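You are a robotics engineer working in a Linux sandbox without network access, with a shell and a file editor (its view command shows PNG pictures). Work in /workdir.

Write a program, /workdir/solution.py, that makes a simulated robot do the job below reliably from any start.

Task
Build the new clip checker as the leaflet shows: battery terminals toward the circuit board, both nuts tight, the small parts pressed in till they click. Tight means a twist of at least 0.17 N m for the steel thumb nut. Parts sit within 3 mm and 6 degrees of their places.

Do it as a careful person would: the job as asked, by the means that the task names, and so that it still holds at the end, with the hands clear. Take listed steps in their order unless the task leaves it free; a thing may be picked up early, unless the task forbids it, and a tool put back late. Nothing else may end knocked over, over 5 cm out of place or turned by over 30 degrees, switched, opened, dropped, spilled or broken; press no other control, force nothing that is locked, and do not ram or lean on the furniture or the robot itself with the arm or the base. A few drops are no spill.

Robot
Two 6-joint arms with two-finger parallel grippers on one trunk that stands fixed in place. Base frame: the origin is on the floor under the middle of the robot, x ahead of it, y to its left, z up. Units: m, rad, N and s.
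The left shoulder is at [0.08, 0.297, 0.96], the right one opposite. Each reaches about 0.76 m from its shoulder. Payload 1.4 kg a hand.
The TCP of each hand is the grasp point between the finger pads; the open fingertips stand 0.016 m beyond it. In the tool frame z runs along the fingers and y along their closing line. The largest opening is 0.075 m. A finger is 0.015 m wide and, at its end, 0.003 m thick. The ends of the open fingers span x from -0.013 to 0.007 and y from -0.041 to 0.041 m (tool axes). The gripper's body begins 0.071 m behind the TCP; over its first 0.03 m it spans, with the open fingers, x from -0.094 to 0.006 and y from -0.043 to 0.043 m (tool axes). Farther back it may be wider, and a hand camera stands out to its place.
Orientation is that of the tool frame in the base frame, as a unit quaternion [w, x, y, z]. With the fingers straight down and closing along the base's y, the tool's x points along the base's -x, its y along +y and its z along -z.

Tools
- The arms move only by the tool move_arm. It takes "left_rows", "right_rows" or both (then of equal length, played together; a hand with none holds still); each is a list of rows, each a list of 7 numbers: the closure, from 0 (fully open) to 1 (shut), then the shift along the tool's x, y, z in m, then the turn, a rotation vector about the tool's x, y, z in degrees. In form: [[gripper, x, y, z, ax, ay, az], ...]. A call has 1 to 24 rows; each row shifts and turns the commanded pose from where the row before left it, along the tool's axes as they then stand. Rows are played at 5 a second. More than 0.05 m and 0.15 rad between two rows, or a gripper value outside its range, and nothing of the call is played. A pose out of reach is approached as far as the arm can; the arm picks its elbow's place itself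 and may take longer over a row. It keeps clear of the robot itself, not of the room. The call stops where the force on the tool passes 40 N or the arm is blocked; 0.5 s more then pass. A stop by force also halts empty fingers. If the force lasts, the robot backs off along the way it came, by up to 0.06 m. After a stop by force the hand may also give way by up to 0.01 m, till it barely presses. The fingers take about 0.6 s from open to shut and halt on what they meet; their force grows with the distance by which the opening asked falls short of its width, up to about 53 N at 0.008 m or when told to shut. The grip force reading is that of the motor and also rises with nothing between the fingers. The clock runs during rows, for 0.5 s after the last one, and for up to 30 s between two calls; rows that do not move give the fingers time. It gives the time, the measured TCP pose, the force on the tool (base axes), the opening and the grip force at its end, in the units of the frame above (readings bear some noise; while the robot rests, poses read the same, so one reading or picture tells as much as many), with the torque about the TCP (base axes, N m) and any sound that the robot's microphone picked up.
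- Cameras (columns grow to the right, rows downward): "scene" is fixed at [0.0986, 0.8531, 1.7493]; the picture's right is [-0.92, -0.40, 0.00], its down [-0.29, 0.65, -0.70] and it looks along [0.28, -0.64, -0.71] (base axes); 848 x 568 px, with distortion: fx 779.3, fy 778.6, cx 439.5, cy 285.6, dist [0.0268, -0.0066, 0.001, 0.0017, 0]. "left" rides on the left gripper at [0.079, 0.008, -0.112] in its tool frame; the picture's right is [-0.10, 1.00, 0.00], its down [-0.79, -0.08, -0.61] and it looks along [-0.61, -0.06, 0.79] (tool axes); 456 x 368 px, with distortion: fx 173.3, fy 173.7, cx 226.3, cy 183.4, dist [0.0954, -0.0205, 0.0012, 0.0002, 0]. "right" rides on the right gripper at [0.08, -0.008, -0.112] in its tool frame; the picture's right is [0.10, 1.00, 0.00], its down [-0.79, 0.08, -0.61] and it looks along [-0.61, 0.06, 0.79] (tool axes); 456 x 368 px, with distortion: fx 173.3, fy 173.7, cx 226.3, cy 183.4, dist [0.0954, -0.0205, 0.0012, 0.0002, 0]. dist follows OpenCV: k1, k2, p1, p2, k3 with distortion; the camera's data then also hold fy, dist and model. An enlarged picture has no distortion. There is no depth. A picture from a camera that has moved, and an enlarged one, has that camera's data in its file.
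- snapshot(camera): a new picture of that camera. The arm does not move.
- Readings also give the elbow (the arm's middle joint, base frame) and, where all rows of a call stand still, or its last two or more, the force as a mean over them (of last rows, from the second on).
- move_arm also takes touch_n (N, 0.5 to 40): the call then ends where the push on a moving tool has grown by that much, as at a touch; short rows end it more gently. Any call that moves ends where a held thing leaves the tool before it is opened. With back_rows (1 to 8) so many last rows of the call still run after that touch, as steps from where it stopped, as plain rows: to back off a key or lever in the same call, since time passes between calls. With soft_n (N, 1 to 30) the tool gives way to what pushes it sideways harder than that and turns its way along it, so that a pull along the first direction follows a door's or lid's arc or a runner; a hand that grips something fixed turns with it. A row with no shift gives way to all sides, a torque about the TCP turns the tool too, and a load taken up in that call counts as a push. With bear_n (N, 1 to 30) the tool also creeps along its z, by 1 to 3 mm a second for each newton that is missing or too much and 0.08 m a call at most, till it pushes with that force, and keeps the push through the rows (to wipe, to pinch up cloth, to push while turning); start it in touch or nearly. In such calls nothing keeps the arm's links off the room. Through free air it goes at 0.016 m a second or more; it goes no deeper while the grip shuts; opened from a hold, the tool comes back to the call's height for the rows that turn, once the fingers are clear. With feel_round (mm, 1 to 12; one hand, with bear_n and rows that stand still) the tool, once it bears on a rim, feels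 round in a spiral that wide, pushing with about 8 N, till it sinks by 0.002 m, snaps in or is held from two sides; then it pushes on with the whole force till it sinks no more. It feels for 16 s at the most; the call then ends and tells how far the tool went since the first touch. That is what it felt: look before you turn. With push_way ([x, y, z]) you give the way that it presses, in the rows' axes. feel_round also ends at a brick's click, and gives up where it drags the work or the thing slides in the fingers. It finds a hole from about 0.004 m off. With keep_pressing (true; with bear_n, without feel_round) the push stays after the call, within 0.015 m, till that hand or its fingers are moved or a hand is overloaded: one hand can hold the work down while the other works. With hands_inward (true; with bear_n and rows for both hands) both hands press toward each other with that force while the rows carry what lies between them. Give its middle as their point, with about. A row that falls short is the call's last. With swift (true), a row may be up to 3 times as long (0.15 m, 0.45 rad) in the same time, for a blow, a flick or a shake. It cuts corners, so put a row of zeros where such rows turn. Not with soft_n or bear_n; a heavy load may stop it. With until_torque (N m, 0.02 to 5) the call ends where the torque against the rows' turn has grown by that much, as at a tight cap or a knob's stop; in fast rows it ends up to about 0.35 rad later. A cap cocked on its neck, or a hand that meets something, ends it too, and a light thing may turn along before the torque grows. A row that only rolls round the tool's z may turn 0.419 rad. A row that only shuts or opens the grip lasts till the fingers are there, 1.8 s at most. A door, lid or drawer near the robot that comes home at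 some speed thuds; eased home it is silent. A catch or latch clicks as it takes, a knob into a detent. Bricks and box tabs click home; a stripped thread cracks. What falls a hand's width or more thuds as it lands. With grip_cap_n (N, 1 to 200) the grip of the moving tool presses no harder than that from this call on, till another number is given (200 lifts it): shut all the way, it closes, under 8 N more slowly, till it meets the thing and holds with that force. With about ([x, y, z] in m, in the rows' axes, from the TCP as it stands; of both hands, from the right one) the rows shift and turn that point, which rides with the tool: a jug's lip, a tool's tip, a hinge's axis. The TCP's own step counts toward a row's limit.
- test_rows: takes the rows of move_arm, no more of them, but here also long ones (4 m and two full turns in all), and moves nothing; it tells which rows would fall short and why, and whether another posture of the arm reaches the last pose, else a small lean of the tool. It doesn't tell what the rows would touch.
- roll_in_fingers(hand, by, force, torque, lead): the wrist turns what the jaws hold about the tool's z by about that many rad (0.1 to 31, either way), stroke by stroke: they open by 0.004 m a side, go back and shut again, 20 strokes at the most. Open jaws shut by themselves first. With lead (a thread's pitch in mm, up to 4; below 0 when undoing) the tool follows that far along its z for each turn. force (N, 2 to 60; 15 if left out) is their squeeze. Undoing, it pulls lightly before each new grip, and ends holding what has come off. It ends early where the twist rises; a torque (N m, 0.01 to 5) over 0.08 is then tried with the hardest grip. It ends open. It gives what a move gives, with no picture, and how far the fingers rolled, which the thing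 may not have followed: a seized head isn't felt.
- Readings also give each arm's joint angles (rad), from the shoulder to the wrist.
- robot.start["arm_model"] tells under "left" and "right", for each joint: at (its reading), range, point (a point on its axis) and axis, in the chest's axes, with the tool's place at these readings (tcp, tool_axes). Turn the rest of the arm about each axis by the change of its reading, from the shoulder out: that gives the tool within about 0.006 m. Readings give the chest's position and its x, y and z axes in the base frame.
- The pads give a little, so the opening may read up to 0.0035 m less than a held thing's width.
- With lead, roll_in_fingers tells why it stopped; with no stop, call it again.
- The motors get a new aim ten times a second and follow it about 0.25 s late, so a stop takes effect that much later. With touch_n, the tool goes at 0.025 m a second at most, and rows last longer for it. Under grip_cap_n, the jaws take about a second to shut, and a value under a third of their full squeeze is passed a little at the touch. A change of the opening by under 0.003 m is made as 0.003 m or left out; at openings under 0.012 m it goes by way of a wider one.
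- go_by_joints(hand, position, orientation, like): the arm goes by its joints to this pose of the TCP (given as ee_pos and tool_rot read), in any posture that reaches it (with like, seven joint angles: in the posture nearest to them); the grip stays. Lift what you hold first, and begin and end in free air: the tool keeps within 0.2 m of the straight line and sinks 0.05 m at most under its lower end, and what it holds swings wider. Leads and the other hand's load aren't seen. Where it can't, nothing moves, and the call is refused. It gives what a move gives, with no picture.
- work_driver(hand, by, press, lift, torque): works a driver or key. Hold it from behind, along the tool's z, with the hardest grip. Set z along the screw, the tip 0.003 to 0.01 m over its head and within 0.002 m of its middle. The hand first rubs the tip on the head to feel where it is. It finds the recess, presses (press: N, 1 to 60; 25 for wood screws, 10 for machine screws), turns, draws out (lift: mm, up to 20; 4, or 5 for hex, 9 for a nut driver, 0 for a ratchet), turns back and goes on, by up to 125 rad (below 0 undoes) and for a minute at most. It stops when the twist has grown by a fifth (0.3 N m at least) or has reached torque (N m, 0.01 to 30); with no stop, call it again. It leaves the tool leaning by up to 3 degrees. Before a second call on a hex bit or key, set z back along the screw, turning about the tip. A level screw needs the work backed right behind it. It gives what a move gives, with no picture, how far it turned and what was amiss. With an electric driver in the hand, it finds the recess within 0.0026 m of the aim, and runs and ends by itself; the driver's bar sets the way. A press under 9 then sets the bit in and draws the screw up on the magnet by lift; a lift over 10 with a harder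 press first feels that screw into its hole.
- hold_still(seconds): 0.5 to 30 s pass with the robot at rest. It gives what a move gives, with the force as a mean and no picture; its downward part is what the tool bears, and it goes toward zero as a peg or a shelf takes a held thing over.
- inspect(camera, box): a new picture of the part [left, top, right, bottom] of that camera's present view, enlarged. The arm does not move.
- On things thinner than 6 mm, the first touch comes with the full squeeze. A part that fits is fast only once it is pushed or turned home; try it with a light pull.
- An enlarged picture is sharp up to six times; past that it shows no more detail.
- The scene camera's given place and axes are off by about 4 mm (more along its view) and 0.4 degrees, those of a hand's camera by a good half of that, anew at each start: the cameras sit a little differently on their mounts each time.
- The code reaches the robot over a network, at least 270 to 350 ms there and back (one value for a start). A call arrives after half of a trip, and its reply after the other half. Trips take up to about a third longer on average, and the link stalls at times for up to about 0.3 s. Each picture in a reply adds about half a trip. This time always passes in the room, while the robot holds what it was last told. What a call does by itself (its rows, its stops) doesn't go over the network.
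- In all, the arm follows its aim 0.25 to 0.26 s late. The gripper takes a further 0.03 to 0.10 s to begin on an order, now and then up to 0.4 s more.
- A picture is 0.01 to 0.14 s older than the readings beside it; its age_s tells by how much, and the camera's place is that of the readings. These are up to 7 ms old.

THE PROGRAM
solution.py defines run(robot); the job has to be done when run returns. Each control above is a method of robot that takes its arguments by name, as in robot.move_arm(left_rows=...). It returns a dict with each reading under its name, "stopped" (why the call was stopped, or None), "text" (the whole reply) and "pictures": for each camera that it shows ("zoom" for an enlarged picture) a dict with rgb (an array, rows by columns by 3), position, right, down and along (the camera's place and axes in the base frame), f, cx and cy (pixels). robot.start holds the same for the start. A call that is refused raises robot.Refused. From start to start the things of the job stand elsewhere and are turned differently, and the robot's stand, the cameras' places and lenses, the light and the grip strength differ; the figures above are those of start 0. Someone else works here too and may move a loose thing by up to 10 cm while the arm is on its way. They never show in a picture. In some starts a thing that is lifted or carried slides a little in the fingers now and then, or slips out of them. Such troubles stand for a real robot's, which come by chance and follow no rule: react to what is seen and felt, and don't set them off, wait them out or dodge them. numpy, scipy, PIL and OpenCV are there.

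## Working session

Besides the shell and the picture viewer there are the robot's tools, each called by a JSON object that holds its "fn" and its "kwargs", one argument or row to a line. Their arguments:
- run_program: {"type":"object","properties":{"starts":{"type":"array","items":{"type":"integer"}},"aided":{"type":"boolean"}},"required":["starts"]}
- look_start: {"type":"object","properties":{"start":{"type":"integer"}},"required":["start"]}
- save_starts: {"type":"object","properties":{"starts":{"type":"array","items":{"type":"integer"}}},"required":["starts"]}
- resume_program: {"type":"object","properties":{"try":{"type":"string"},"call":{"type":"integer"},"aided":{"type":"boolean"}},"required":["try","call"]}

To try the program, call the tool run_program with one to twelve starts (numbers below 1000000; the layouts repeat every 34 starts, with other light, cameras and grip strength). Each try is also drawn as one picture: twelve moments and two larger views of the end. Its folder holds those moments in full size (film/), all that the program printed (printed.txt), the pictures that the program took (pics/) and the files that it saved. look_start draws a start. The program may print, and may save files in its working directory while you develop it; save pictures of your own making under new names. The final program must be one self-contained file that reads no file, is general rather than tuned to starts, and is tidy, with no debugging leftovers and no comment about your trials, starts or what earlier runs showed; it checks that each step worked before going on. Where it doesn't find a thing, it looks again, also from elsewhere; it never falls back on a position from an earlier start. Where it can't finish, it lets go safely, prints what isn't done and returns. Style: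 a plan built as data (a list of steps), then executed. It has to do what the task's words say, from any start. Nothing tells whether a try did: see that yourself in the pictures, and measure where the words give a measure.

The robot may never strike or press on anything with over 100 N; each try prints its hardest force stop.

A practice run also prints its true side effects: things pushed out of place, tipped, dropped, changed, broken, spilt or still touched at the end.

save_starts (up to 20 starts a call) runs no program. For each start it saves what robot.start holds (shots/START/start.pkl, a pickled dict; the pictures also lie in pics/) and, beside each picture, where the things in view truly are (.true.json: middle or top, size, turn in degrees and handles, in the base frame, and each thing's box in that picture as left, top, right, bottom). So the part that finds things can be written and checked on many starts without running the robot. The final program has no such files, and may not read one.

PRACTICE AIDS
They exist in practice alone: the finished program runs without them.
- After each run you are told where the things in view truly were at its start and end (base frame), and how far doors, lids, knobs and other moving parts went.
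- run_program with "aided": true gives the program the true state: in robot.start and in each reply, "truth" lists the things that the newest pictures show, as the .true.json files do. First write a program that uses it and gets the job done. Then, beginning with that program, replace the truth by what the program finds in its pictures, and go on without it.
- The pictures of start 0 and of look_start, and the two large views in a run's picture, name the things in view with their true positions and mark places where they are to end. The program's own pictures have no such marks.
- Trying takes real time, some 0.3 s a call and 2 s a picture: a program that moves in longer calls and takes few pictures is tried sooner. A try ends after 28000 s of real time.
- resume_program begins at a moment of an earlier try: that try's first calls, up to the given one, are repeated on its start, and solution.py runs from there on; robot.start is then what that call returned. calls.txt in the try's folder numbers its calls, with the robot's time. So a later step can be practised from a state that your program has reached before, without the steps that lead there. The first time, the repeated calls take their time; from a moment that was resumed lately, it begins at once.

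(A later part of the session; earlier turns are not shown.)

```bash
cd /workdir/dev; cat src/h_grips.py src/i_handling.py
```

```text
# ---------------------------------------------------------------- Choosing grips

LEANS = np.add.outer([0, 90, 180, 270], [0, 10, 20, 28, 35, 40, 45, 50, 55, 62, 70, 80]).ravel() * DEG
REGRIP, HOVER, STROKE_STEP, NUT_WIDTH = 6.0, 35 * MM, 8, 24.4 * MM


@lru_cache(None)
def grips(kind):
    """The ways to take a kind of part: the tool's poses in the part's frame, the widths, and how poor each hold is."""
    found = []
    for axis in range(kind.round, 2 if kind.floor else 3):
        size, middle, e = np.array(kind.grip, float), np.array(kind.grip_at, float), np.roll(np.eye(3), -axis, 0)
        if kind.round and axis == 1:
            size[0] = 4
        elif kind.round:
            size, middle = np.array([4, 4, (kind.shape.high - kind.shape.low)[2] / MM]), np.zeros(3)
        half = e[1:] @ size / 2
        face = middle + (grid(*[np.linspace(-1, 1, 25)[1::2]] * 2) * half) @ e[1:]
        turns = [np.c_[np.cross(y, z), y, z] for y in (e[0], -e[0])
                 for z in np.cos(LEANS)[:, None] * e[1] + np.sin(LEANS)[:, None] * e[2]]
        asides = np.arange(-4, 6, 1.5) if kind.round else [-3, 0, 3, 6] + [-10, 13] * int(half.max() > 13)
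        for R in np.swapaxes(kind.distinct(np.swapaxes(turns, 1, 2)), 1, 2):
            for aside, depth in grid(asides, np.arange(-5, 8, 2)):
                tip = middle + R @ (aside, 0, depth)
                x, _, z = ((face - tip) @ R).T
                touch = ((z < -1) & (z > -34) & (x < 5.5) & (x > 0.84 * z - 4.5)).reshape(12, 12)
                touch = (touch & touch.all(1, keepdims=True) if kind.round else touch).ravel()
                area = 4 * half.prod() * touch.mean()
                if area > 10 and (not kind.floor or tip[2] - 6.5 * abs(R[2, 0]) > kind.floor):
                    lever = norm((face[touch].mean(0) - middle) * (1, 1, 0.3))
                    found.append((pose(R, tip * MM - R[:, 2] * FINGERTIP), size[axis] * MM, 40 / area + (lever / 8) ** 2))
    return [np.array(column) for column in zip(*found)]


def way_out(tools):
    """The direction in which the open fingers leave a part: as steeply up as their closing line allows."""
    return unit(UP - tools[..., :3, 1] * tools[..., 2:3, 1])


def effort(arm, relief, tools, width, least=1.5 * MM):
    """The cost of gripping or letting go in each of the tool's poses (infinite if it cannot be), and the opening.

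    least is the gap to be kept under the fingers.
    """
    cost, opening = np.full(len(tools), np.inf), np.full(len(tools), np.nan)
    tips = grid([-5.5 * MM, 6.5 * MM], [-width / 2, width / 2], [FINGERTIP])
    use = np.nonzero(relief.gap(relief.exact, tools, tips) > max(least, 0))[0]
    for z in (0, HOVER):
        use = use[arm.leeway(shift(z=z) @ tools[use]) > 0.05]
    elbow = inverse(arm.side, shift(z=HOVER) @ tools[use])[:, 2]
    for chunk in np.array_split(np.arange(len(use)), len(use) // 1000 + 1):
        T = tools[use[chunk]]
        ends, rest = relief.room(arm, T, width, relief.exact)
        strain = (np.maximum(1 - elbow[chunk], 0) / 0.3) ** 2 + 5 * (1 + T[:, 2, 2]) + (T[:, 2, 1] / 0.25) ** 2
        strain += np.maximum(10 * MM - rest, 0) / (5 * MM) + np.where((ends > least) & (rest > 3 * MM), 0, np.inf)
        tip, eye = (T @ (0, 0, 0.008, 1))[:, :3], (T @ arm.eye)[:, :3, 3] + HOVER * UP
        sight = tip + np.linspace(0.1, 0.7, 25)[:, None, None] * (eye - tip)
        strain += 1.5 * (sight[..., 2] < relief.height(relief.exact, sight)).any(0)
        body = move(T, grid([-94, -44, 6], [-66, 66], [-62, -80, -98]) * MM)
        shelf = np.maximum(body[..., 0] - SHELF_FRONT, body[..., 2] - SHELF_TOP).min(1)
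        strain += np.where(shelf > 0, np.maximum(20 * MM - shelf, 0) / (6 * MM), np.inf)
        left = np.isfinite(strain)
        for spare, layer, fine in ((16, relief.wide, 0), (16, relief.near, 0.7), (8, relief.near, 1.5), (6, relief.exact, 4)):
            clear = np.nonzero(left)[0]
            clear = clear[relief.gap(layer, T[clear], hand_points(round(width / MM) + spare)[0]) > least]
            cost[use[chunk][clear]], opening[use[chunk][clear]] = strain[clear] + fine, width + spare * MM
            left[clear] = False
    return cost, opening


def slant_fine(tools):
    """The cost of fitting a part with the fingers aslant, which gives less room and less control."""
    return 2 * (np.arccos(np.clip(-tools[..., 2, 2], -1, 1)) / (30 * DEG)) ** 2


def longest_stroke(arms, relief, T):
    """The arm, and its tool's poses in a nut's frame, that turn the nut at T furthest clockwise in one grip."""
    turns, options = pose(rot(2, -np.arange(0, 360, STROKE_STEP) * DEG)), []
    for arm, lean in itertools.product(arms, range(-10, 56, 5)):
        R = leaning(0, lean)
        tip = np.array([0.145 * lean - 2.3, 0, 6 * abs(R[2, 0]) - 3]) * MM
        seats = turns @ pose(R, tip - R @ (0.5 * MM, 0, FINGERTIP))
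        costs = effort(arm, relief, T @ seats, NUT_WIDTH + 4 * MM)[0]
        for first, count in itertools.product(range(len(turns)), range(4, 21)):
            stroke = np.arange(first, first + count) % len(turns)
            options.append(((count - 1) / (1 + 0.06 * costs[stroke].max()), arm, seats[stroke]))
    worth, arm, seats = max(options, key=lambda option: option[0])
    if worth == 0:
        raise Hopeless('no arm can turn the nut')
    return arm, seats


def wrist_lever(arm, tools, point):
    """The lever by which a push straight down at a point of the tool bends the wrist."""
    return norm(point_rates(arm.side, arm.rough_joints(tools), point)[..., 3:, 2], axis=-1)


def pushing_pose(arms, relief, top, width, failed):
    """The arm, its tool's pose and the point of it that push best on a top, with the fingertips so far apart."""
    axes = leaning(*grid(np.arange(0, 360, 10), np.arange(-10, 51, 5)).T)
    points = np.c_[np.interp(axes[:, 2, 0], (-0.1, 0.1), (6.5, -5.5)), [(0, 16)] * len(axes)] * MM
    tools, costs = pose(axes, top - (axes @ points[..., None])[..., 0]), []
    for arm in arms:
        cost = effort(arm, relief, tools, width)[0] + (wrist_lever(arm, tools, FINGERTIP * UP) / 0.03) ** 2
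        costs.append(cost + sum(3 * np.exp(6 * (np.sum(axes * T[:3, :3], (1, 2)) - 3)) for by, T in failed if by is arm))
    a, k = np.unravel_index(np.argmin(costs), np.shape(costs))
    if np.isinf(costs[a][k]):
        raise Hopeless('no arm can press there')
    return arms[a], tools[k], points[k]


@dataclass
class Grip:
    """An arm, its tool's pose in the part's frame before and after the fingers shut, and their gap in both states.

    origin is the tool's pose where it takes the part.
    """
    arm: Arm
    approach: np.ndarray
    seat: np.ndarray
    opening: float
    width: float
    origin: np.ndarray


class Route:
    """How a part gets to its goal, where it may be tilted by one of the tilts: directly, or by way of the mat.

    toll is what going there directly costs on top.
    """

    def __init__(self, arms, bench, part, goal, tilts, toll):
        self.toll = toll
        self.arms, self.part, self.kind, self.relief = arms, part, part.kind, bench.relief(part)
        self.seats, self.widths, self.flaws = grips(self.kind)
        self.alike = pose(self.kind.symmetry)
        self.goals, self.fines = self.tilted(goal @ self.alike, tilts)
        fines = self.fines[:, None] + slant_fine(self.goals[:, None, :3, :3] @ self.seats[:, :3, :3])
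        self.finish = (self.efforts(self.goals, 0.25)[0] + fines[:, None]).min(0) + self.flaws

    def tilted(self, poses, tilts):
        """The poses, also tilted a little about their lowest points, and a fine for each."""
        turns = [(np.eye(3), 0)] + [(rot(axis, sign * tilt * DEG), tilt / 3) for tilt in tilts
                                    for axis, sign in grid([0, 1], [1, -1])]
        turns, fines = (np.array(column) for column in zip(*turns))
        R = poses[:, None, :3, :3] @ turns
        before, after = (-(M[..., 2, :] @ self.kind.shape.points.T).min(-1, keepdims=True) for M in (R[:, :1], R))
        lever = (R @ poses[:, None, 2, :3, None])[..., 0] * before
        places = poses[:, None, :3, 3] + lever * (1, 1, 0) + (after - before) * UP
        return pose(R, places).reshape(-1, 4, 4), np.tile(fines, len(poses))

    def efforts(self, poses, skew, least=1.5 * MM):
        """Costs and openings by pose, arm and grip; the closing line may slope by the sine skew."""
        costs, openings = np.full((2, len(poses), len(self.arms), len(self.seats)), np.inf, np.float32)
        slope, fall = (poses[:, 2, :3] @ self.seats[:, :3, axis].T for axis in (1, 2))
        for width in np.unique(self.widths):
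            p, g = np.nonzero((fall < -0.55) & (abs(slope) < skew) & (self.widths == width))
            for a, arm in enumerate(self.arms):
                costs[p, a, g], openings[p, a, g] = effort(arm, self.relief, poses[p] @ self.seats[g], width, least)
        return costs, openings

    @cached_property
    def stages(self):
        """Poses on the mat to put the part down in, the cost of going on from each, and of going there by each grip."""
        kind, relief, poses = self.kind, self.relief, []
        turns = kind.orientations(20)
        upright = [(R @ self.alike[:, :3, :3])[..., 2, 2].max(-1) for R in (turns[:, None], self.part.pose[:3, :3])]
        turns = turns[upright[0] > min(upright[1], 0.9) - 0.8]
        room = cv2.distanceTransform((abs(relief.exact - MAT) < 0.1 * MM).astype(np.uint8), cv2.DIST_L2, 3)
        cells = grid(*[np.arange(0, count, 8) for count in relief.CELLS])
        cells = cells[np.argsort(-room[tuple(cells.T)])[:np.sum(room[tuple(cells.T)] > 22)]]
        for R in turns:
            free = shift(*(relief.CORNER + cells * MM).T) @ kind.resting(R, (0, 0), MAT)
            free = free[relief.gap(relief.wide, free, kind.shape.bulk) > -1 * MM]
            for _ in range(7):
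                poses += list(free[:1])
                free = free[norm((free - free[:1])[:, :2, 3], axis=1) > 0.07]
        poses = np.array(poses).reshape(-1, 4, 4)
        takes, gives = np.zeros((2, len(poses), *self.finish.shape), np.float32)
        for k, T in enumerate(poses):
            alike, fines = self.tilted(T @ self.alike, (10,) * int(T[2, 2] > 0.9))
            costs = self.efforts(alike, 0.1)[0]
            takes[k], gives[k] = costs[fines == 0].min(0), (costs + fines[:, None, None]).min(0)
        onward = self.finish
        for _ in range(4):
            values = (takes + onward).min((1, 2)) + REGRIP
            staged = (gives + values[:, None, None]).min(0, initial=np.inf) + self.flaws
            onward = np.minimum(self.finish, staged)
        return poses, values, staged

    def take(self, least=1.5 * MM):
        """The best grip for the part as it lies. It may have to swivel into the fingers, or they to brush past things."""
        T = self.part.pose
        if self.kind.round:
            T = T @ pose(rot(2, np.arctan2(T[2, 1], T[2, 0])))
        swivels = np.repeat([0, -15, 15], len(self.alike))
        poses = nudge(T, np.outer(swivels * DEG, np.r_[0, 0, 0, UP])) @ np.resize(self.alike, (len(swivels), 4, 4))
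        costs, openings = self.efforts(poses, 0.55, least)
        costs += abs(swivels)[:, None, None] / 4
        for arm, tool in self.part.failed:
            likeness = np.einsum('pij,gjk,ik->pg', poses[:, :3, :3], self.seats[:, :3, :3], tool[:3, :3], optimize=True)
            costs[:, self.arms.index(arm)] += 3 * np.exp(6 * (likeness - 3))
        direct = self.finish + self.toll
        onward = direct if (costs + direct).min() < 2 * REGRIP else np.minimum(direct, self.stages[2])
        p, a, g = np.unravel_index(np.argmin(costs + onward), costs.shape)
        self.cost = (costs + onward)[p, a, g]  # dev
        self.parts = np.array([costs[p, a, g], self.flaws[g], self.finish[a, g] - self.flaws[g], swivels[p]])  # dev
        if np.isinf((costs + onward)[p, a, g]):
            if least > -4 * MM:
                return self.take(least - 1.5 * MM)
            raise Trouble(f'there is no way to bring the {self.part.name} to its place')
        self.direct = direct[a, g] <= onward[a, g]
        self.part.pose = T @ self.alike[p % len(self.alike)]
        tool = poses[p] @ self.seats[g]
        return Grip(self.arms[a], inv(self.part.pose) @ tool, self.seats[g], float(openings[p, a, g]), self.widths[g], tool)

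    def give(self, grip):
        """Where to put the part that is truly held so: its pose, whether that is the goal, and the opening."""
        def best(poses, fines):
            tools = poses @ grip.seat
            use = np.nonzero((tools[:, 2, 2] < -0.5) & (abs(tools[:, 2, 1]) < 0.3))[0]
            costs, openings = effort(grip.arm, self.relief, tools[use], grip.width)
            k = np.argmin(np.r_[costs + fines[use], np.inf])
            return (costs[k] + fines[use[k]], poses[use[k]], openings[k]) if len(use) else (np.inf, None, None)

        cost, T, opening = best(self.goals, self.fines + slant_fine(self.goals @ grip.seat))
        if np.isfinite(cost) and (self.direct or cost + self.toll < REGRIP):
            return T, True, opening
        stages, values, _ = self.stages
        poses, fines = self.tilted((stages[:, None] @ self.alike).reshape(-1, 4, 4), (6, 12))
        cost, T, opening = best(poses, fines + np.repeat(np.minimum(values, 100), len(poses) // max(len(stages), 1)))
        if np.isinf(cost):
            raise Trouble(f'there is no room to put the {self.part.name} down')
        return T, False, opening
# ---------------------------------------------------------------- Picking up and putting down

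def raised(tool, by=HOVER):
    return shift(*way_out(tool) * by) @ tool


class Handler(Finder):
    """Takes parts and puts them down, each time by what the hand's own camera shows just before."""

    def sight_part(self, arm, part, expected, tilt=1.5):
        """Where this arm sees a part that should lie about at the expected pose."""
        shape = part.kind.shape
        picture = self.picture(arm, expected[:3, 3], shape.radius + 12 * MM, self.bench.things(part))
        spread = deviation((5, 5, 3), (tilt, tilt, 3))
        guesses = [nudge(expected, np.r_[0, 0, z * MM, 0, 0, yaw * DEG]) for z, yaw in grid([-4, 0, 4], [-3, 0, 3])]
        fit = locate(shape, guesses, [picture], 14 * MM, spread, 4)
        fit = polish(shape, fit, [picture], spread, deviation(0.6, 0.03 / shape.radius), 5, pose(expected[:3, :3], fit.pose[:3, 3]))
        trace_fit('sight ' + part.name, shape, fit, [picture], 'moved', offset(expected, fit.pose) / deviation(1, 1))  # dev
        if fit.share < 0.4:
            part.lose()
            raise Trouble(f'the {part.name} is not where it was')
        return fit.pose

    def sight_held(self, part, grip):
        """Finds how the part truly sits in the fingers."""
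        arm, shape = grip.arm, part.kind.shape
        if abs(arm.opening - grip.width + 1.5 * MM) > 3.5 * MM:
            raise Trouble(f'the {part.name} is not held as planned')
        expected = arm.pose @ inv(grip.seat)
        picture = self.picture(arm, expected[:3, 3], shape.radius + 8 * MM, self.bench.things(part))
        options = dict(spread=deviation((2, 0.5, 2), (1.5, 6, 1.5)), axes=arm.pose[:3, :3], prior=expected)
        guesses = [nudge(expected, np.r_[0, 0, 0, arm.pose[:3, 1] * turn * DEG]) for turn in (0, -4, 4, -9, 9)]
        fit = best_of([refine(shape, expected, [picture], **options),
                       locate(shape, guesses, [picture], 5 * MM, keep=3, **options)])
        fit = polish(shape, fit, [picture], jolt=deviation((0.6, 0.2, 0.6), np.array([0.01, 0.03, 0.01]) / shape.radius), tries=6, **options)
        trace_fit('held ' + part.name, shape, fit, [picture], 'moved', np.kron(np.eye(2), arm.pose[:3, :3].T) @ offset(expected, fit.pose) / deviation(1, 1), 'opening', arm.opening)  # dev
        if fit.share < 0.3:
            raise Trouble(f'the {part.name} does not show between the fingers')
        grip.seat, part.pose = inv(fit.pose) @ arm.pose, fit.pose

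    def sight_case(self, arm, point, radius, otherwise):
        """The case's pose as this arm sees it round a point of it; otherwise, if it does not show."""
        case = self.fit_case(self.picture(arm, point, radius, self.bench.things()[1:]))
        return otherwise if case is None else case

    def pick(self, part, grip):
        arm = grip.arm
        self.travel(arm, arm.joints_for(raised(grip.origin)))
        arm.open_to(grip.opening)
        if self.bench.over_case(part.pose[:3, 3]):
            case = self.sight_case(arm, part.pose[:3, 3], part.kind.shape.radius + 0.04, self.bench.case)
            tool = case @ inv(self.bench.case) @ grip.origin
        else:
            tool = self.sight_part(arm, part, part.pose) @ grip.approach
        if norm(offset(grip.origin, tool)[:3]) > 9 * MM:
            part.lose()
            raise Trouble(f'the {part.name} has moved')
        grip.origin = tool
        arm.glide(raised(tool, 16 * MM))
        arm.settle(raised(tool, 16 * MM), 1.5 * MM)
        arm.glide(raised(tool, 2.5 * MM), 4 * MM)
        arm.settle(tool, 0.9 * MM, tries=5)
        trace('  at grip: miss', offset(tool, arm.pose) / deviation(1, 1), 'F', arm.force)  # dev
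        if arm.miss(tool, FINGERTIP * UP)[2] > 3.5 * MM:
            raise Trouble(f'the fingers do not get round the {part.name}')
        arm.shut(part.kind.squeeze)
        trace('  shut: opening', arm.opening * 1e3, 'of', grip.width * 1e3, 'moved', offset(tool, arm.pose) / deviation(1, 1), 'grip force', STATE['last'][arm.name + '_finger_force'])  # dev
        arm.glide(raised(arm.pose))
        self.sight_held(part, grip)

    def hover(self, part, grip, T):
        """Carries the part to above the pose T."""
        self.travel(grip.arm, grip.arm.joints_for(shift(z=HOVER) @ T @ grip.seat), (part, inv(grip.seat)))
        self.sight_held(part, grip)

    def let_go(self, part, grip, opening):
        arm = grip.arm
        arm.bear(0, arm.pose, np.zeros(3))
        part.pose = arm.pose @ inv(grip.seat)
        arm.open_to(opening)
        arm.glide(raised(arm.pose))

    def put_aside(self, part, grip, T, opening):
        """Puts the held part down on the mat, to take it anew."""
        arm, kind = grip.arm, part.kind
        self.hover(part, grip, T)
        tool = T @ grip.seat
        arm.glide(shift(z=7 * MM) @ tool)
        arm.lower(tool, 8 * MM, inv(grip.seat)[:3, 3])
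        self.let_go(part, grip, opening)
        flat = kind.levelled(part.pose, 60)
        part.pose = kind.resting(flat[:3, :3], flat[:3, 3], MAT)
        seen = self.sight_part(arm, part, part.pose)
        part.pose = kind.resting(kind.levelled(seen, 60)[:3, :3], seen[:3, 3], MAT)

    def give_up_grip(self, part, grip):
        """After trouble: brings back what the hand still holds, frees the hand, and forgets where the part is."""
        arm = grip.arm
        part.failed.append((arm, grip.origin))
        with suppress(Trouble):
            arm.play([arm.ordered] * 6)
        with suppress(Trouble):
            if arm.holding:
                self.travel(arm, arm.joints_for(shift(z=HOVER) @ grip.origin), (part, inv(grip.seat)))
                arm.glide(shift(z=15 * MM) @ grip.origin)
                arm.lower(grip.origin, 2 * MM, FINGERTIP * UP)
                self.let_go(part, grip, max(grip.opening, arm.opening + 10 * MM))
        if arm.closure == 1:
            part.pose = arm.pose @ inv(grip.seat)
        part.lose()
        self.back_off(arm)

    def back_off(self, arm):
        """Lets go and lifts the hand clear."""
        with suppress(Trouble):
            if arm.holding:
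                arm.open_to(arm.opening + 10 * MM)
            if arm.pose[2, 3] < MAT + 0.09:
                arm.glide(raised(arm.pose, 25 * MM))
            arm.open_to(max(arm.opening, 30 * MM))
```

```bash
cd /workdir/dev; cat src/j_building.py src/k_plan.py; cat devtools.py
```

```text
# ---------------------------------------------------------------- Fitting the parts

# How far above its place a part rests before it is fixed in each way.
RISE = {'lay': 0.0, 'press': 1.5 * MM, 'screw': 6 * MM}
PECKS = np.array([(0, 0), (1, 0.3), (-0.7, 0.8), (-0.3, -1), (0.8, -0.9), (0, 0)]) * MM
NUT_TORQUE, PITCH = 0.24, 1 * MM


class Builder(Handler):
    """Carries out the steps of the plan."""

    def place_of(self, step):
        """The pose that a step's part is to have, in the case's frame."""
        return self.bench.seats[step.host] @ shift(*np.array(step.place) * MM - KINDS[step.part].shape.low[2] * UP)

    def sits(self, step, part, rise, slack=1.0):
        """Whether a part sits straight in its place, or above it by no more than rise."""
        goal = self.bench.case @ self.place_of(step)
        miss = offset(goal, part.kind.nearest(part.pose, goal))
        tilt = slack * (2.5 if step.fixing == 'lay' else 7) * DEG
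        height = rise + slack * max(1.4, 0.18 * step.depth) * MM
        return norm(miss[:2]) < 2.7 * MM and miss[2] < height and norm(miss[3:]) < tilt

    def sight_case_past(self, part, grip, T, radius):
        """The case's pose as seen while the part hovers over the pose T, or beside it if it hides the case."""
        arm = grip.arm
        self.hover(part, grip, T)
        case = self.sight_case(arm, T[:3, 3], radius, None)
        for aside in (0.06, -0.06):
            there = shift(*unit((T @ grip.seat)[:3, 1] * (1, 1, 0)) * aside) @ T
            if case is None and arm.leeway(shift(z=HOVER) @ there @ grip.seat) > 0.03:
                self.hover(part, grip, there)
                case = self.sight_case(arm, T[:3, 3], radius, None)
                self.hover(part, grip, T)
        if case is None:
            raise Trouble('the case does not show where it was')
        return case

    def insert(self, step, part, grip, T):
        """Lowers the held part to the pose T, anew if it lands on a rim. Gives the tool's pose there."""
        arm, seat, reach = grip.arm, inv(self.bench.case) @ T, 0.04 + 0.7 * part.kind.shape.radius
        case, depth, highest = self.sight_case_past(part, grip, T, reach), step.depth * MM - RISE[step.fixing], 0
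        for k, aside in enumerate(PECKS):
            arm.glide(shift(z=depth + 7 * MM) @ case @ seat @ grip.seat, 5 * MM)
            self.sight_held(part, grip)
            case = self.sight_case(arm, T[:3, 3], reach, case)
            tool, foot = case @ seat @ grip.seat, move(inv(grip.seat), part.kind.shape.low[2] * UP)
            arm.settle(shift(*aside, depth + 4.5 * MM) @ tool, 0.8 * MM, foot)
            height = arm.lower(shift(*aside) @ tool, 3 * MM, foot)
            trace('  lowered', height * 1e3, 'miss', arm.miss(tool, foot) * 1e3)  # dev
            if height < max((2.6 + 0.3 * k) * MM, highest - depth + 1 * MM):
                return tool
            highest = max(highest, height)
        raise Trouble(f'the {part.name} does not go into its place')

    @staticmethod
    def press(arm, tool, point, most):
        """Pushes down harder and harder, till something snaps or the tool slides off."""
        start = arm.miss(tool, point)[2]
        for force in range(8, most + 1, 4):
            if arm.snapped or start - arm.miss(tool, point)[2] > (5 + 0.35 * force) * MM:
                break
            with suppress(Trouble):
                arm.bear(force, tool, point)
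            trace('    press', force, arm.miss(tool, point) * 1e3, offset(tool, arm.pose)[3:] / DEG, 'F', arm.force, 'lag', arm.ordered - arm.joints)  # dev

    def bring(self, step, part):
        """Takes a part to its place, or to where it can be gripped better. Tells whether it snapped in."""
        goal = shift(z=RISE[step.fixing]) @ self.bench.case @ self.place_of(step)
        doubtful = step.fixing != 'lay' and self.bench.over_case(part.pose[:3, 3])
        route = Route(self.arms, self.bench, part, goal, (4, 8) if step.depth < 4 else (3,), 50 * doubtful)
        grip = route.take()
        arm = grip.arm
        trace('ROUTE', part.name, arm.name, 'cost', route.cost, route.parts, 'direct', route.direct, 'lean', np.arccos(min(-grip.origin[2, 2], 1)) / DEG, 'opening', grip.opening, 'tip', move(grip.seat, FINGERTIP * UP) * 1e3)  # dev
        arm.sounds = []
        try:
            self.pick(part, grip)
            T, final, opening = route.give(grip)
            trace('  give', final, T[:3, 3] * 1e3, 'tilt', np.arccos(min(abs(T[2, 2]), 1)) / DEG, 'lean', np.arccos(-(T @ grip.seat)[2, 2]) / DEG, 'opening', opening, 'q', arm.joints_for(T @ grip.seat))  # dev
            if not final:
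                self.put_aside(part, grip, T, opening)
                if doubtful:
                    part.lose()
                return False
            tool = self.insert(step, part, grip, T)
            foot = move(inv(grip.seat), part.kind.shape.low[2] * UP)
            if step.fixing == 'press':
                arm.shut(200)
                self.press(arm, tool, foot, 20 if wrist_lever(arm, tool, foot) < 0.06 else 0)
            self.let_go(part, grip, opening)
        except Trouble:
            self.give_up_grip(part, grip)
            raise
        if step.fixing == 'press' and arm.snapped:
            return True
        self.measure(part, goal)
        return False

    def push_home(self, step, part):
        """Presses a part that stands in its socket with the fingertips. Tells whether it snapped in."""
        shape = part.kind.shape
        top, opening = part.pose[:3, 3] + (shape.high[2] - 0.5 * MM) * UP, 0.45 * min(part.kind.grip[:2]) * MM
        arm, tool, point = pushing_pose(self.arms, self.bench.relief(part), top, opening, part.failed)
        part.failed.append((arm, tool))
        self.travel(arm, arm.joints_for(raised(tool, 20 * MM)))
        arm.open_to(opening + 2 * MM)
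        tool = self.sight_case(arm, top, 0.05, self.bench.case) @ inv(self.bench.case) @ tool
        arm.sounds = []
        with suppress(Trouble):
            arm.glide(raised(tool, 6 * MM), 5 * MM)
            arm.settle(raised(tool, 6 * MM), 1 * MM, point)
            if arm.lower(tool, 5 * MM, point) > -5 * MM:
                self.press(arm, tool, point, 36)
            arm.bear(0, arm.pose, point)
        self.back_off(arm)
        if not arm.snapped:
            self.measure(part, part.pose)
        return arm.snapped

    def screw_down(self, step, part):
        """Turns a nut that sits on its stud, stroke by stroke. Tells whether it is down and tight."""
        goal = self.bench.case @ self.place_of(step)
        arm, seats = longest_stroke(self.arms, self.bench.relief(part), goal)
        turns, opening, stops = (len(seats) - 1) * STROKE_STEP / 360, NUT_WIDTH + 11 * MM, 0
        T = part.pose = shift(z=part.pose[2, 3] - goal[2, 3]) @ goal
        trace('STROKE', arm.name, turns * 360, 'lean', np.arccos(-seats[0][2, 2]) / DEG)  # dev
        self.travel(arm, arm.joints_for(raised(T @ seats[0])))
        arm.open_to(opening)
        T = pose(goal[:3, :3], self.sight_part(arm, part, T)[:3, 3])
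        arm.glide(raised(T @ seats[0], 16 * MM))
        arm.settle(raised(T @ seats[0], 16 * MM), 1.5 * MM)
        arm.glide(T @ seats[0], 4 * MM)
        for _ in range(int(7 / turns) + 4):
            arm.settle(T @ seats[0], 1.5 * MM, tries=3)
            arm.shut(200)
            if abs(arm.opening - NUT_WIDTH + 2 * MM) > 3 * MM:
                raise Trouble('the fingers miss the nut')
            path = arm.joints_for(shift(z=np.linspace(0, -turns * PITCH - 1 * MM, len(seats))) @ T @ seats)
            stops = stops + 1 if arm.twist(path[1:], NUT_TORQUE) else 0
            trace('  stroke', stops, 'miss', offset(T @ seats[-1], arm.pose) / deviation(1, 1), 'F', arm.force, 'M', arm.moment)  # dev
            arm.open_to(opening)
            if stops == 2:
                break
            arm.sweep(np.r_[[arm.ordered], path[np.argmin(norm(path - arm.joints, axis=1))::-1]])
            T = shift(z=-turns * PITCH * (not stops)) @ T
            T = shift(*(self.sight_part(arm, part, T) - T)[:3, 3] / 3) @ T
        arm.glide(raised(arm.pose))
        self.measure(part, shift(z=min(T[2, 3] - goal[2, 3], RISE['screw']) * (stops < 2)) @ goal)
        return stops == 2 and self.sits(step, part, 1 * MM)

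    def choose(self, step):
        """The loose part for a step: one that is known to lie near its place, if there is a choice."""
        goal = self.bench.case @ self.place_of(step)
        return min((part for part in self.bench.parts if part.name == step.part),
                   key=lambda part: np.inf if part.pose is None else norm((part.pose - goal)[:3, 3]))

    def carry_out(self, step):
        """Works on a step from whatever the cameras show, till its part is fixed in its place."""
        part, done, slack, tries = self.choose(step), False, 1.0, 0
        for _ in range(18):
            try:
                if part.pose is None:
                    self.find_again(part)
                if tries > 2 or not self.sits(step, part, RISE[step.fixing] * 1.3, slack):
                    slack, tries = min(slack + 0.35 * self.bench.over_case(part.pose[:3, 3]), 2), 0
                    done = self.bring(step, part)
                elif step.fixing == 'press':
                    tries += 1
                    done = self.push_home(step, part)
                else:
                    done = step.fixing == 'lay' or self.screw_down(step, part)
            except Trouble as trouble:
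                print(f'{step.part}: {trouble}')
                trace('TROUBLE', trouble)  # dev
                self.back_off(self.active)
            if done:
                self.bench.build_in(part, self.place_of(step))
                return
        raise Hopeless(f'the {step.part} does not get fixed in its place')

    def withdraw(self):
        """Takes the hands clear of the work."""
        if self.active is not None:
            with suppress(Trouble, Hopeless):
                self.back_off(self.active)
                self.activate(None)
# ---------------------------------------------------------------- The plan

@dataclass(frozen=True)
class Step:
    """Brings a part to a place on its host (mm: x, y and the height of its foot) and fixes it there in some way.

    depth is how far the part goes down after its foot has reached the rim or the pegs that guide it.
    """
    part: str
    host: str
    place: tuple
    depth: float
    fixing: str


PLAN = [
    Step('battery', 'case', (-34, -26, 4), 3, 'lay'),
    Step('ballast', 'case', (-35, 26, 4), 3, 'lay'),
    Step('circuit board', 'case', (31, 0, 10), 9, 'lay'),
    Step('buzzer', 'circuit board', (14, -14.1, 2), 5, 'press'),
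    Step('relay', 'circuit board', (14, 21, 2), 5, 'press'),
    Step('panel', 'case', (0, 0, 38), 16, 'lay'),
    Step('nut', 'case', (-70, 12, 41.7), 12.3, 'screw'),
    Step('nut', 'case', (70, 12, 41.7), 12.3, 'screw'),
    Step('key top', 'panel', (19, -43, 3.5), 5, 'press'),
    Step('rocker', 'panel', (-35, -37, 3.5), 5, 'press'),
    Step('nest', 'panel', (-25, 18, 3.5), 11, 'press'),
    Step('red lens', 'panel', (22, -16, 3.5), 5, 'press'),
    Step('green lens', 'panel', (22, 12, 3.5), 5, 'press'),
    Step('orange lens', 'panel', (22, 40, 3.5), 5, 'press'),
]


def run(robot):
    builder, to_do = Builder(robot, Bench([Part(step.part) for step in PLAN])), list(PLAN)
    try:
        builder.get_bearings()
        builder.survey()
        while to_do:
            builder.carry_out(to_do[0])
            to_do.pop(0)
        print('The clip checker is built.')
    except (Trouble, Hopeless) as reason:
        print(f'Stopped, because {reason}. Not fitted: {", ".join(step.part for step in to_do)}.')
    finally:
        builder.withdraw()
"""hooks for lines tagged # dev"""
import os,pickle,time,numpy as np,cv2
np.set_printoptions(precision=2,suppress=True,linewidth=250)
STATE=dict(clock=0,calls=0,pics=0,fits=0,t0=time.time(),last=None)
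def trace(*a):
    with open('log.txt','a') as f: print(f"[{STATE['clock']:.0f}s c{STATE['calls']}]",*[round(float(x),4) if isinstance(x,(float,np.floating)) else x for x in a],file=f)
def trace_call(arm,reply):
    STATE['clock']=reply['clock']; STATE['last']=reply
    extra=[l for l in reply['text'].split('\n') if not l.startswith(('clock','left','right','chest'))]
    if extra or reply['stopped']: trace('  TEXT',extra,reply['stopped'])
def trace_picture(arm,p):
    STATE['pics']+=1; p.number=STATE['pics']; p.arm=arm.name
    os.makedirs('seen',exist_ok=True)
    pickle.dump(dict(rgb=p.rgb,f=p.f,centre=p.centre,camera=p.camera,tool=arm.pose,opening=arm.opening,arm=arm.name,white=arm.white,joints=arm.joints,ordered=arm.ordered),open(f'seen/{p.number}.pkl','wb'))
def overlay(p,items,s=1.5,pad=45):
    im=cv2.resize((255*(p.rgb/255.)**0.7).astype(np.uint8),None,fx=s,fy=s,interpolation=cv2.INTER_CUBIC); allpx=[]
    for k,(sh,T) in enumerate(items):
        px=p.outline(sh,T,4.0)[1]; allpx.append(px)
        for x,y in ((px+0.5)*s-0.5).round().astype(int): im[y:y+2,x:x+2]=[(255,0,255),(255,255,0),(0,255,0)][k%3]
    px=np.concatenate(allpx)*s
    if pad and len(px):
        lo=np.maximum(px.min(0)-pad*s,0).astype(int); hi=(px.max(0)+pad*s).astype(int); im=im[lo[1]:hi[1],lo[0]:hi[0]]
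    return im
def trace_fit(tag,shape,fit,pictures,*more):
    STATE['fits']+=1; os.makedirs('fits',exist_ok=True); T=fit.pose
    trace(f"fit{STATE['fits']}",tag,'pics',[p.number for p in pictures],f'share {fit.share:.2f} len {fit.length:.0f} at',(T[:3,3]*1e3).round(1),f'tilt {np.degrees(np.arccos(np.clip(T[2,2],-1,1))):.1f}',*more)
    for k,p in enumerate(pictures): cv2.imwrite(f"fits/{STATE['fits']}_{k}.jpg",overlay(p,[(shape,T)])[...,::-1],[1,93])
MATCHES=[]
def trace_match(name,fit,miss,pictures): pass
def start_no(): return int(os.getcwd().split('start')[-1].split('_')[0])
class Counted:
    def __init__(s,r):
        s.r=r; s.start=r.start; s.Refused=r.Refused; fn=f'/workdir/cache/pics{start_no()}.pkl'
        if {'left','right'}<=set(r.start.get('pictures',{})): pickle.dump(r.start['pictures'],open(fn,'wb'))
        else: s.start=dict(r.start,pictures=pickle.load(open(fn,'rb')) if os.path.exists(fn) else pickle.load(open(f'/workdir/shots/{start_no()}/start.pkl','rb'))['pictures'])
    def __getattr__(s,n):
        f=getattr(s.r,n)
        def g(**k): STATE['calls']+=1; return f(**k)
        return g
def save_state(F,fn):
    pickle.dump(dict(case=F.bench.case,white={a.name:a.white for a in F.arms},arms={a.name:(a.faults,a.eye) for a in F.arms},parts=[(p.name,p.pose) for p in F.bench.parts],lofts=F.bench.assembly.lofts,seats=F.bench.seats,
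        live={a.name:(a.ordered,a.in_step,a.closure,a.squeeze) for a in F.arms},active=F.active and F.active.name,calls=STATE['calls'],step=STATE.get('step')),open(fn,'wb'))
def load_state(F,fn,live=False):
    S=pickle.load(open(fn,'rb')); b=F.bench; b.case=S['case']; P=type(b.parts[0])
    b.parts=[P(n,T) for n,T in S['parts']]
    if 'lofts' in S: b.assembly=type(b.assembly)(*S['lofts']); b.seats=S['seats']
    for a in F.arms:
        a.faults,a.eye=S['arms'][a.name]; a.white=S['white'][a.name]
        if live:
            a.ordered,a.in_step,a.closure,a.squeeze=S['live'][a.name]
            if S['active']==a.name: F.active=a
        else: a.jump(F.waiting_joints(a)); a.open_to(0.075)
    return S
def checkpoint(F,k): STATE['step']=k; os.makedirs('state',exist_ok=True); save_state(F,f'state/{k}.pkl')
def resume(F,where):
    run,k=where; S=load_state(F,f'/workdir/runs/{run}/state/{k}.pkl',True); STATE['calls']=S['calls']; return k
```

```bash
cd /workdir/dev; cat src/d_arm.py src/a_geometry.py
```

```text
# ---------------------------------------------------------------- The arms

LOW = np.array([-2.583, -1.535, 0.26, -1.535, 0.035, -2.059])
HIGH = np.array([3.019, 2.059, 3.054, 1.535, 3.106, 2.059])
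UPPER_ARM, FOREARM, FOREARM_RISE = 0.264, np.hypot(0.245, 0.06), np.arctan2(0.06, 0.245)
WRIST_DROP, WRIST_TO_TCP = 0.074, np.array([0.044, 0.0, 0.1663])
DOWN = np.diag([-1.0, 1.0, -1.0])
STIFFNESS = np.array([80.0, 80, 80, 10, 10, 10])
DRAG = np.array([3, 6, 5, 4, 5, 4]) * 1e-3
MOST_LAG, REACH_RESERVE = 0.155, 7 * MM
WRIST_MOTORS = np.r_[grid([-35, 0, 45, 88], [-33, 0, 33], [-40, 25]), grid([-38, 38], [-40, 40], [50, 105])] * MM

# Deviations of an arm's faults: joint zeros, sag and play of the joints, its foot's place, and its hand's seat.
FAULTS = np.r_[[0.035] * 6, 1e-5, 0.02, 0.02, 0.12, 0.1, 1e-5, [0.001] * 6, [0.008] * 3, [0.002] * 3, [0.005] * 3]


def links(side, q):
    """The poses of the wrist (before its last two joints) and of the tool; side is 1 for the left arm, else -1."""
    heading = rot(2, -side * q[..., 0])
    upper, fore = q[..., 1], q[..., 1] + q[..., 2] - np.pi / 2 - FOREARM_RISE
    pitch = q[..., 1] + q[..., 2] + q[..., 3] - np.pi
    out = 0.02 + UPPER_ARM * np.sin(upper) + FOREARM * np.cos(fore) - WRIST_DROP * np.sin(pitch)
    rise = UPPER_ARM * np.cos(upper) - FOREARM * np.sin(fore) - WRIST_DROP * np.cos(pitch)
    centre = heading[..., 0] * out[..., None] + UP * rise[..., None] + (0.06, 0.3 * side, 0.96)
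    wrist = heading @ rot(1, pitch)
    tool = wrist @ rot(0, side * (q[..., 4] - np.pi / 2)) @ rot(2, side * q[..., 5]) @ DOWN
    return pose(wrist, centre), pose(tool, centre + tool @ WRIST_TO_TCP)


def forward(side, q):
    return links(side, q)[1]


def inverse(side, T, farther=0.0):
    """The joint angles for a pose of the tool, or for one that lies farther out from the shoulder."""
    centre = T[..., :3, 3] - T[..., :3, :3] @ WRIST_TO_TCP - (0.06, 0.3 * side, 0.96)
    heading = np.arctan2(centre[..., 1], centre[..., 0])
    M = rot(2, -heading) @ T[..., :3, :3] @ DOWN
    pitch, roll = np.arctan2(M[..., 0, 2], M[..., 2, 2]), np.arctan2(M[..., 1, 0], M[..., 1, 1])
    lean = -np.arcsin(np.clip(M[..., 1, 2], -1, 1))
    out = np.hypot(centre[..., 0], centre[..., 1]) + farther - 0.02 + WRIST_DROP * np.sin(pitch)
    rise = centre[..., 2] + WRIST_DROP * np.cos(pitch)
    bend = np.arccos(np.clip((out ** 2 + rise ** 2 - UPPER_ARM ** 2 - FOREARM ** 2) / (2 * UPPER_ARM * FOREARM), -1, 1))
    shoulder = np.arctan2(out, rise) - np.arctan2(FOREARM * np.sin(bend), UPPER_ARM + FOREARM * np.cos(bend))
    elbow = bend + FOREARM_RISE
    return np.stack([-side * heading, shoulder, elbow, pitch + np.pi - shoulder - elbow, np.pi / 2 + side * lean,
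                     side * roll], -1)


def leeway(q):
    """How far the joints are from their nearest limit."""
    return np.minimum(q - LOW, HIGH - q).min(-1)


def point_rates(side, q, point):
    """How fast a point of the tool moves with each joint: one row a joint."""
    places = forward(side, q[..., None, :] + 1e-5 * np.eye(7, 6, -1)) @ np.r_[point, 1]
    return (places[..., 1:, :3] - places[..., :1, :3]) / 1e-5


def eased(path):
    """A path from its first point on, sped up and slowed down so gently that the soft arm does not swing."""
    weights = np.convolve(np.ones(3) / 3, np.ones(4) / 4)
    padded = np.pad(path, ((4, 6), (0, 0)), 'edge')
    return np.transpose([np.convolve(column, weights, 'valid') for column in padded.T])


def camera_pose(shot):
    axes = Rotation.from_matrix(np.c_[shot['right'], shot['down'], shot['along']]).as_matrix()
    return pose(axes, shot['position'])


class Arm:
    """One arm with its camera. It turns readings into true poses, and true poses into rows."""

    def __init__(self, robot, name):
        self.robot, self.name, self.side = robot, name, 1 if name == 'left' else -1
        self.read(robot.start)
        self.lens = robot.start['pictures'][name]
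        self.eye = inv(forward(self.side, self.joints)) @ camera_pose(self.lens)
        self.faults = np.zeros(len(FAULTS))
        self.ordered, self.in_step = self.joints, False
        self.closure, self.squeeze = 0.0, 200
        self.sounds, self.stops, self.white = [], 0, np.full(3, 128.0)

    def read(self, reply):
        """Takes the joints from a reply, and sharpens their rounded readings by the finer one of the tool's place."""
        q = np.delete(reply[self.name + '_joint angles'], 2)
        rates, miss = point_rates(self.side, q, (0, 0, 0)), reply[self.name + '_ee_pos'] - forward(self.side, q)[:3, 3]
        self.joints = q + rates @ np.linalg.solve(rates.T @ rates + 0.08 * np.eye(3), miss)
        self.opening = reply[self.name + '_gripper_width']
        self.force = np.array(reply.get(self.name + '_mean force', reply[self.name + '_force']))
        self.moment = np.array(reply[self.name + '_moment'])

    def bent(self, q, lag, faults):
        """What the true joint angles have beyond the readings q, while the motors pull ahead by lag."""
        levers = point_rates(self.side, q, (-0.044, 0, -0.12))[..., 2]
        return faults[:6] - faults[6:12] * levers + faults[12:18] * np.tanh(lag / 0.002)

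    def true_pose(self, q, lag=0.0, faults=None):
        faults = self.faults if faults is None else faults
        chain = forward(self.side, q + self.bent(q, lag, faults))
        return shift(*faults[18:21]) @ chain @ nudge(np.eye(4), faults[21:])

    def joints_for(self, T, rounds=2):
        """The readings at which the tool truly stands at T."""
        q = true = inverse(self.side, shift(*-self.faults[18:21]) @ T @ inv(nudge(np.eye(4), self.faults[21:])))
        for _ in range(rounds):
            q = true - self.bent(q, 0.0, self.faults)
        return q

    def rough_joints(self, T):
        return inverse(self.side, shift(*-self.faults[18:21]) @ T) - self.faults[:6]

    def leeway(self, T):
        """How far the joints stay from their limits at T, both as they are read and as they may truly be."""
        read = self.rough_joints(T)
        true = inverse(self.side, T, REACH_RESERVE)
        return np.minimum(np.minimum(leeway(read), read[..., 2] - 0.37), leeway(true) + 0.04 * (true[..., 2] > LOW[2]))

    def lifted(self, tools, lift):
        """Joint angles for poses raised by lift; the tool leans outward where it would else be out of reach."""
        tools = shift(z=lift) @ tools
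        for _ in range(20):
            q = inverse(self.side, tools, REACH_RESERVE + 3 * MM)
            short = (q[:, 2] < 0.45) | (q[:, 3] > HIGH[3] - 0.02)
            axis = rot(2, -self.side * q[:, 0])[..., 1]
            tools = nudge(tools, np.c_[0 * axis, -1.5 * DEG * axis] * short[:, None])
        return np.clip(self.joints_for(tools), LOW + 0.01, HIGH - 0.01)

    @property
    def pose(self):
        return self.true_pose(self.joints, self.ordered - self.joints)

    @property
    def holding(self):
        return self.closure == 1 and self.opening > 5 * MM

    @property
    def snapped(self):
        """Whether a part was heard to snap in, and not to pop out again."""
        return [sound for sound in self.sounds if sound in ('snap', 'pop')][-1:] == ['snap']

    def call(self, control, **arguments):
        try:
            reply = getattr(self.robot, control)(**arguments)
        except self.robot.Refused as refusal:
            raise Trouble(f'{control} was refused: {refusal}') from refusal
        self.sounds += re.findall(r'\w+', ' '.join(re.findall('heard:(.*)', reply['text'])))
        return reply

    def jump(self, q):
        """Goes to joint angles through free air, which also tells for sure what the arm was last ordered."""
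        T = forward(self.side, q)
        x, y, z, w = Rotation.from_matrix(T[:3, :3]).as_quat().tolist()
        reply = self.call('go_by_joints', hand=self.name, position=T[:3, 3].tolist(), orientation=[w, x, y, z],
                          like=np.insert(q, 2, 0).tolist())
        self.read(reply)
        self.ordered, self.in_step = (self.joints, False) if reply['stopped'] else (q, True)

    def play(self, path, closure=None, **options):
        """Orders the joints along a path, one row or more for each of its points."""
        self.closure = self.closure if closure is None else closure
        points = [self.ordered]
        for q in np.clip(path, LOW - 0.02, HIGH + 0.02):
            for count in itertools.count(1):
                between = np.linspace(points[-1], q, count + 1)
                tools = forward(self.side, between)
                steps = norm(offset(tools[:-1], tools[1:]).reshape(-1, 2, 3), axis=2)
                if (steps <= (0.047, 0.142)).all():
                    break
            points += list(between[1:])
        tools = forward(self.side, np.array(points))
        steps = inv(tools[:-1]) @ tools[1:]
        rows = np.c_[np.full(len(steps), self.closure), steps[:, :3, 3], turn_of(steps) / DEG]
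        for first in range(0, len(rows), 24):
            reply = self.call('move_arm', **{self.name + '_rows': rows[first:first + 24].tolist()},
                              grip_cap_n=self.squeeze, **options)
            self.read(reply)
            self.ordered = points[min(first + 24, len(rows))]
            trace_call(self, reply)  # dev
            gave_way = (self.ordered - self.joints)[1] > 0.9 * MOST_LAG and self.force[2] < 12
            self.stops = self.stops + 1 if reply['stopped'] else 0
            if reply['stopped'] or gave_way:
                self.ordered, self.in_step = self.joints, False
                if self.stops > 6:
                    raise Hopeless(f'the {self.name} arm is stuck')
                raise Trouble(f'the {self.name} arm was stopped: {reply["stopped"] or "it gave way"}')

    def sweep(self, way):
        """Follows a way of joint angles at an even pace, in eased stretches."""
        tools = forward(self.side, way)
        steps = np.c_[norm(offset(tools[:-1], tools[1:]).reshape(-1, 2, 3), axis=2), abs(np.diff(way[:, 1:3], axis=0))]
        effort = np.r_[0, np.cumsum((steps / (0.045, 0.135, 0.05, 0.07)).max(1))]
        stops = np.linspace(0, effort[-1], int(effort[-1]) + 2)
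        path = np.transpose([np.interp(stops, effort, column) for column in way.T])
        for first in range(0, len(path) - 1, 18):
            self.play(eased(np.r_[[self.ordered], path[first + 1:first + 19]]))

    def twist(self, path, torque):
        """Follows a path of joint angles till the torque against it has grown by so much. Tells whether it has."""
        try:
            self.play(eased(np.r_[[self.ordered], path]), until_torque=torque)
        except Trouble as stop:
            if 'torque grew' not in str(stop):
                raise
            return True
        return False

    def open_to(self, opening):
        closure = float(np.clip(1 - opening / WIDEST, 0, 1))
        if abs(closure - self.closure) > 0.01:
            self.play([self.ordered] * 2, closure)

    def shut(self, squeeze):
        self.squeeze = squeeze
        self.play([self.ordered] * 5, 1.0)

    def glide(self, T, pace=8 * MM):
        """Moves the tool to T along a straight line, by so much a row."""
        now = self.pose
        way = offset(now, T)
        count = int(max(norm(way[:3]) / pace, norm(way[3:]) / (8 * pace))) + 1
        path = self.joints_for(nudge(now, np.linspace(0, 1, count + 1)[:, None] * way))
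        path += self.joints - path[0]
        lag = DRAG * np.clip(np.diff(path, axis=0) * count / 0.004, -1, 1)
        self.play(eased(np.r_[[self.ordered], path[1:] + lag]))

    def correct(self, T, onward):
        """Orders half of the way that the tool still lacks to T, and all of the way from there to onward."""
        here, there, after = self.joints_for(np.array([self.pose, T, onward]))
        self.play([self.ordered + (there - here) / 2 + after - there])

    def miss(self, T, point):
        """Where a point of the tool is, from where the pose T would put it."""
        return (self.pose - T)[:3] @ np.r_[point, 1]

    def settle(self, T, within, point=FINGERTIP * UP, tries=6):
        """Corrects what friction leaves over, till a point of the tool is where T puts it."""
        for _ in range(tries):
            if norm(self.miss(T, point) * (1, 1, 0.5)) > within:
                self.correct(T, T)

    def lower(self, T, beyond, point):
        """Lowers the tool in small steps till it meets something, or is beyond T by so much. Gives its height over T."""
        height = self.miss(T, point)[2]
        for _ in range(40):
            self.correct(shift(z=height) @ T, shift(z=height - 1.5 * MM) @ T)
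            before, height = height, self.miss(T, point)[2]
            lag = (forward(self.side, self.joints) - forward(self.side, self.ordered))[2] @ np.r_[point, 1]
            trace('    lower', self.miss(T, point) * 1e3, 'lag', lag * 1e3, 'F', self.force)  # dev
            if height < -beyond or (lag > 7 * MM and before - height < 0.7 * MM):
                break
        return height

    def bear(self, force, T, point):
        """Pushes straight down with a point of the tool, which stays in line with the pose T.

        More force than the shoulder holds for long is given for a moment only.
        """
        here, there = self.joints_for(np.array([self.pose, shift(z=self.miss(T, point)[2]) @ T]))
        rest, give = self.joints + there - here, -point_rates(self.side, self.joints, point)[:, 2] / STIFFNESS
        lasting = min(force, MOST_LAG / give[1])
        path = np.linspace(self.ordered, rest + lasting * give, 4)[1:]
        self.play(np.r_[path, [rest + force * give] * 2, path[-1:], path[-1:]] if force > lasting else path)

    def picture(self, point, radius):
        """An enlarged picture of what lies within radius of a point."""
        local = move(inv(self.pose @ self.eye), point)
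        ray = local[:2] / local[2]
        spread = 1 + ray @ ray * (self.lens['dist'][0] + ray @ ray * self.lens['dist'][1])
        size = np.array(self.lens['rgb'].shape[1::-1])
        half = size * np.clip(self.lens['f'] * radius * norm(local) / local[2] ** 2 / size[1], 1 / 12, 1 / 2)
        middle = np.clip((self.lens['cx'], self.lens['cy']) + self.lens['f'] * ray * spread, half, size - half)
        box = np.r_[middle - half, middle + half].round().astype(int).tolist()
        shot = self.call('inspect', camera=self.name, box=box)['pictures']['zoom']
        picture = Picture(shot['rgb'], shot['f'], (shot['cx'], shot['cy']), self.pose @ self.eye, self.white)
        trace_picture(self, picture)  # dev
        return picture

    def find_fingers(self):
        """Corrects the camera's mount by where it sees the open fingers."""
        picture = self.picture(self.pose[:3, 3], 0.05)
        shape, spread = fingers(self.opening), deviation(2.5, 0.2)
        fit = polish(shape, refine(shape, self.pose, [picture], spread), [picture], spread, spread / 2, 6, self.pose)
        trace_fit('fingers', shape, fit, [picture])  # dev
        if fit.share > 0.25:
            self.eye = inv(fit.pose) @ picture.camera

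    def calibrate(self, sightings, case, anchored):
        """Fits the faults to sightings of the case (joints, lag, its pose in the camera). Gives the case's pose."""
        q, lag, seen = (np.array(column) for column in zip(*sightings))
        loose = deviation((50, 50, 0), (0, 0, 6)) * (not anchored)

        def misses(x):
            faults = x[6:] * FAULTS
            found = self.true_pose(q, lag, faults) @ self.eye @ seen
            miss = offset(found, nudge(case, x[:6] * loose)) / deviation(0.5, 0.15)
            return np.r_[(miss / (1 + (miss / 3) ** 2) ** 0.25).ravel(), x]

        x = least_squares(misses, np.r_[np.zeros(6), self.faults / FAULTS], max_nfev=40).x
        self.faults = x[6:] * FAULTS
        self.residual = misses(x)[:6 * len(q)].reshape(-1, 6) * deviation(0.5, 0.15)  # dev
        return nudge(case, x[:6] * loose)
"""Builds the clip checker with a two-armed robot.

The hand cameras are calibrated on the case, the loose parts are found by fitting their shapes to picture edges,
and the steps of PLAN are carried out one by one: look, plan a grip, move the part, and look again.
"""
import copy
import itertools
import re
from contextlib import suppress
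from dataclasses import dataclass, field
from functools import cached_property, lru_cache

import cv2
import numpy as np
from scipy.optimize import least_squares
from scipy.spatial.transform import Rotation

MM = 1e-3
DEG = np.pi / 180
UP = np.array([0.0, 0.0, 1.0])
inv, norm = np.linalg.inv, np.linalg.norm


class Trouble(Exception):
    """Something did not go as planned; the step looks again and goes on from what it sees."""


class Hopeless(Exception):
    """A step cannot be done."""


# ---------------------------------------------------------------- Poses

def rot(axis, angle):
    angle = np.asarray(angle, float)
    j, k = (axis + 1) % 3, (axis + 2) % 3
    R = np.zeros(angle.shape + (3, 3))
    R[..., axis, axis] = 1
    R[..., j, j] = R[..., k, k] = np.cos(angle)
    R[..., k, j], R[..., j, k] = np.sin(angle), -np.sin(angle)
    return R


def pose(R=np.eye(3), p=(0, 0, 0)):
    R, p = np.asarray(R, float), np.asarray(p, float)
    T = np.zeros(np.broadcast_shapes(R.shape[:-2], p.shape[:-1]) + (4, 4))
    T[..., :3, :3], T[..., :3, 3], T[..., 3, 3] = R, p, 1
    return T


def shift(x=0.0, y=0.0, z=0.0):
    return pose(p=np.stack(np.broadcast_arrays(x, y, z), -1))


def move(T, points):
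    return points @ np.swapaxes(T[..., :3, :3], -1, -2) + (T[:3, 3] if T.ndim == 2 else T[..., None, :3, 3])


def unit(v):
    return v / np.maximum(norm(v, axis=-1, keepdims=True), 1e-12)


def turn_of(R):
    return Rotation.from_matrix(R[..., :3, :3]).as_rotvec()


def nudge(T, x):
    """Shifts a pose by x[:3] and turns it about its own origin by x[3:], both in the outer axes."""
    return pose(Rotation.from_rotvec(x[..., 3:]).as_matrix() @ T[..., :3, :3], T[..., :3, 3] + x[..., :3])


def offset(A, B):
    """The nudge that leads from pose A to pose B."""
    turn = turn_of(B[..., :3, :3] @ np.swapaxes(A[..., :3, :3], -1, -2))
    return np.concatenate([B[..., :3, 3] - A[..., :3, 3], turn], -1)


def swing(a, b):
    """The smallest turn that takes the direction a into b, as a rotation vector."""
    axis = np.cross(a, b)
    return unit(axis) * np.arctan2(norm(axis), a @ b)


def grid(*axes):
    return np.stack(np.meshgrid(*axes, indexing='ij'), -1).reshape(-1, len(axes))


def deviation(shifts, turns):
    """A pose's uncertainty from millimetres and degrees, each one number or three."""
    return np.r_[np.ones(3) * shifts * MM, np.ones(3) * turns * DEG]
```

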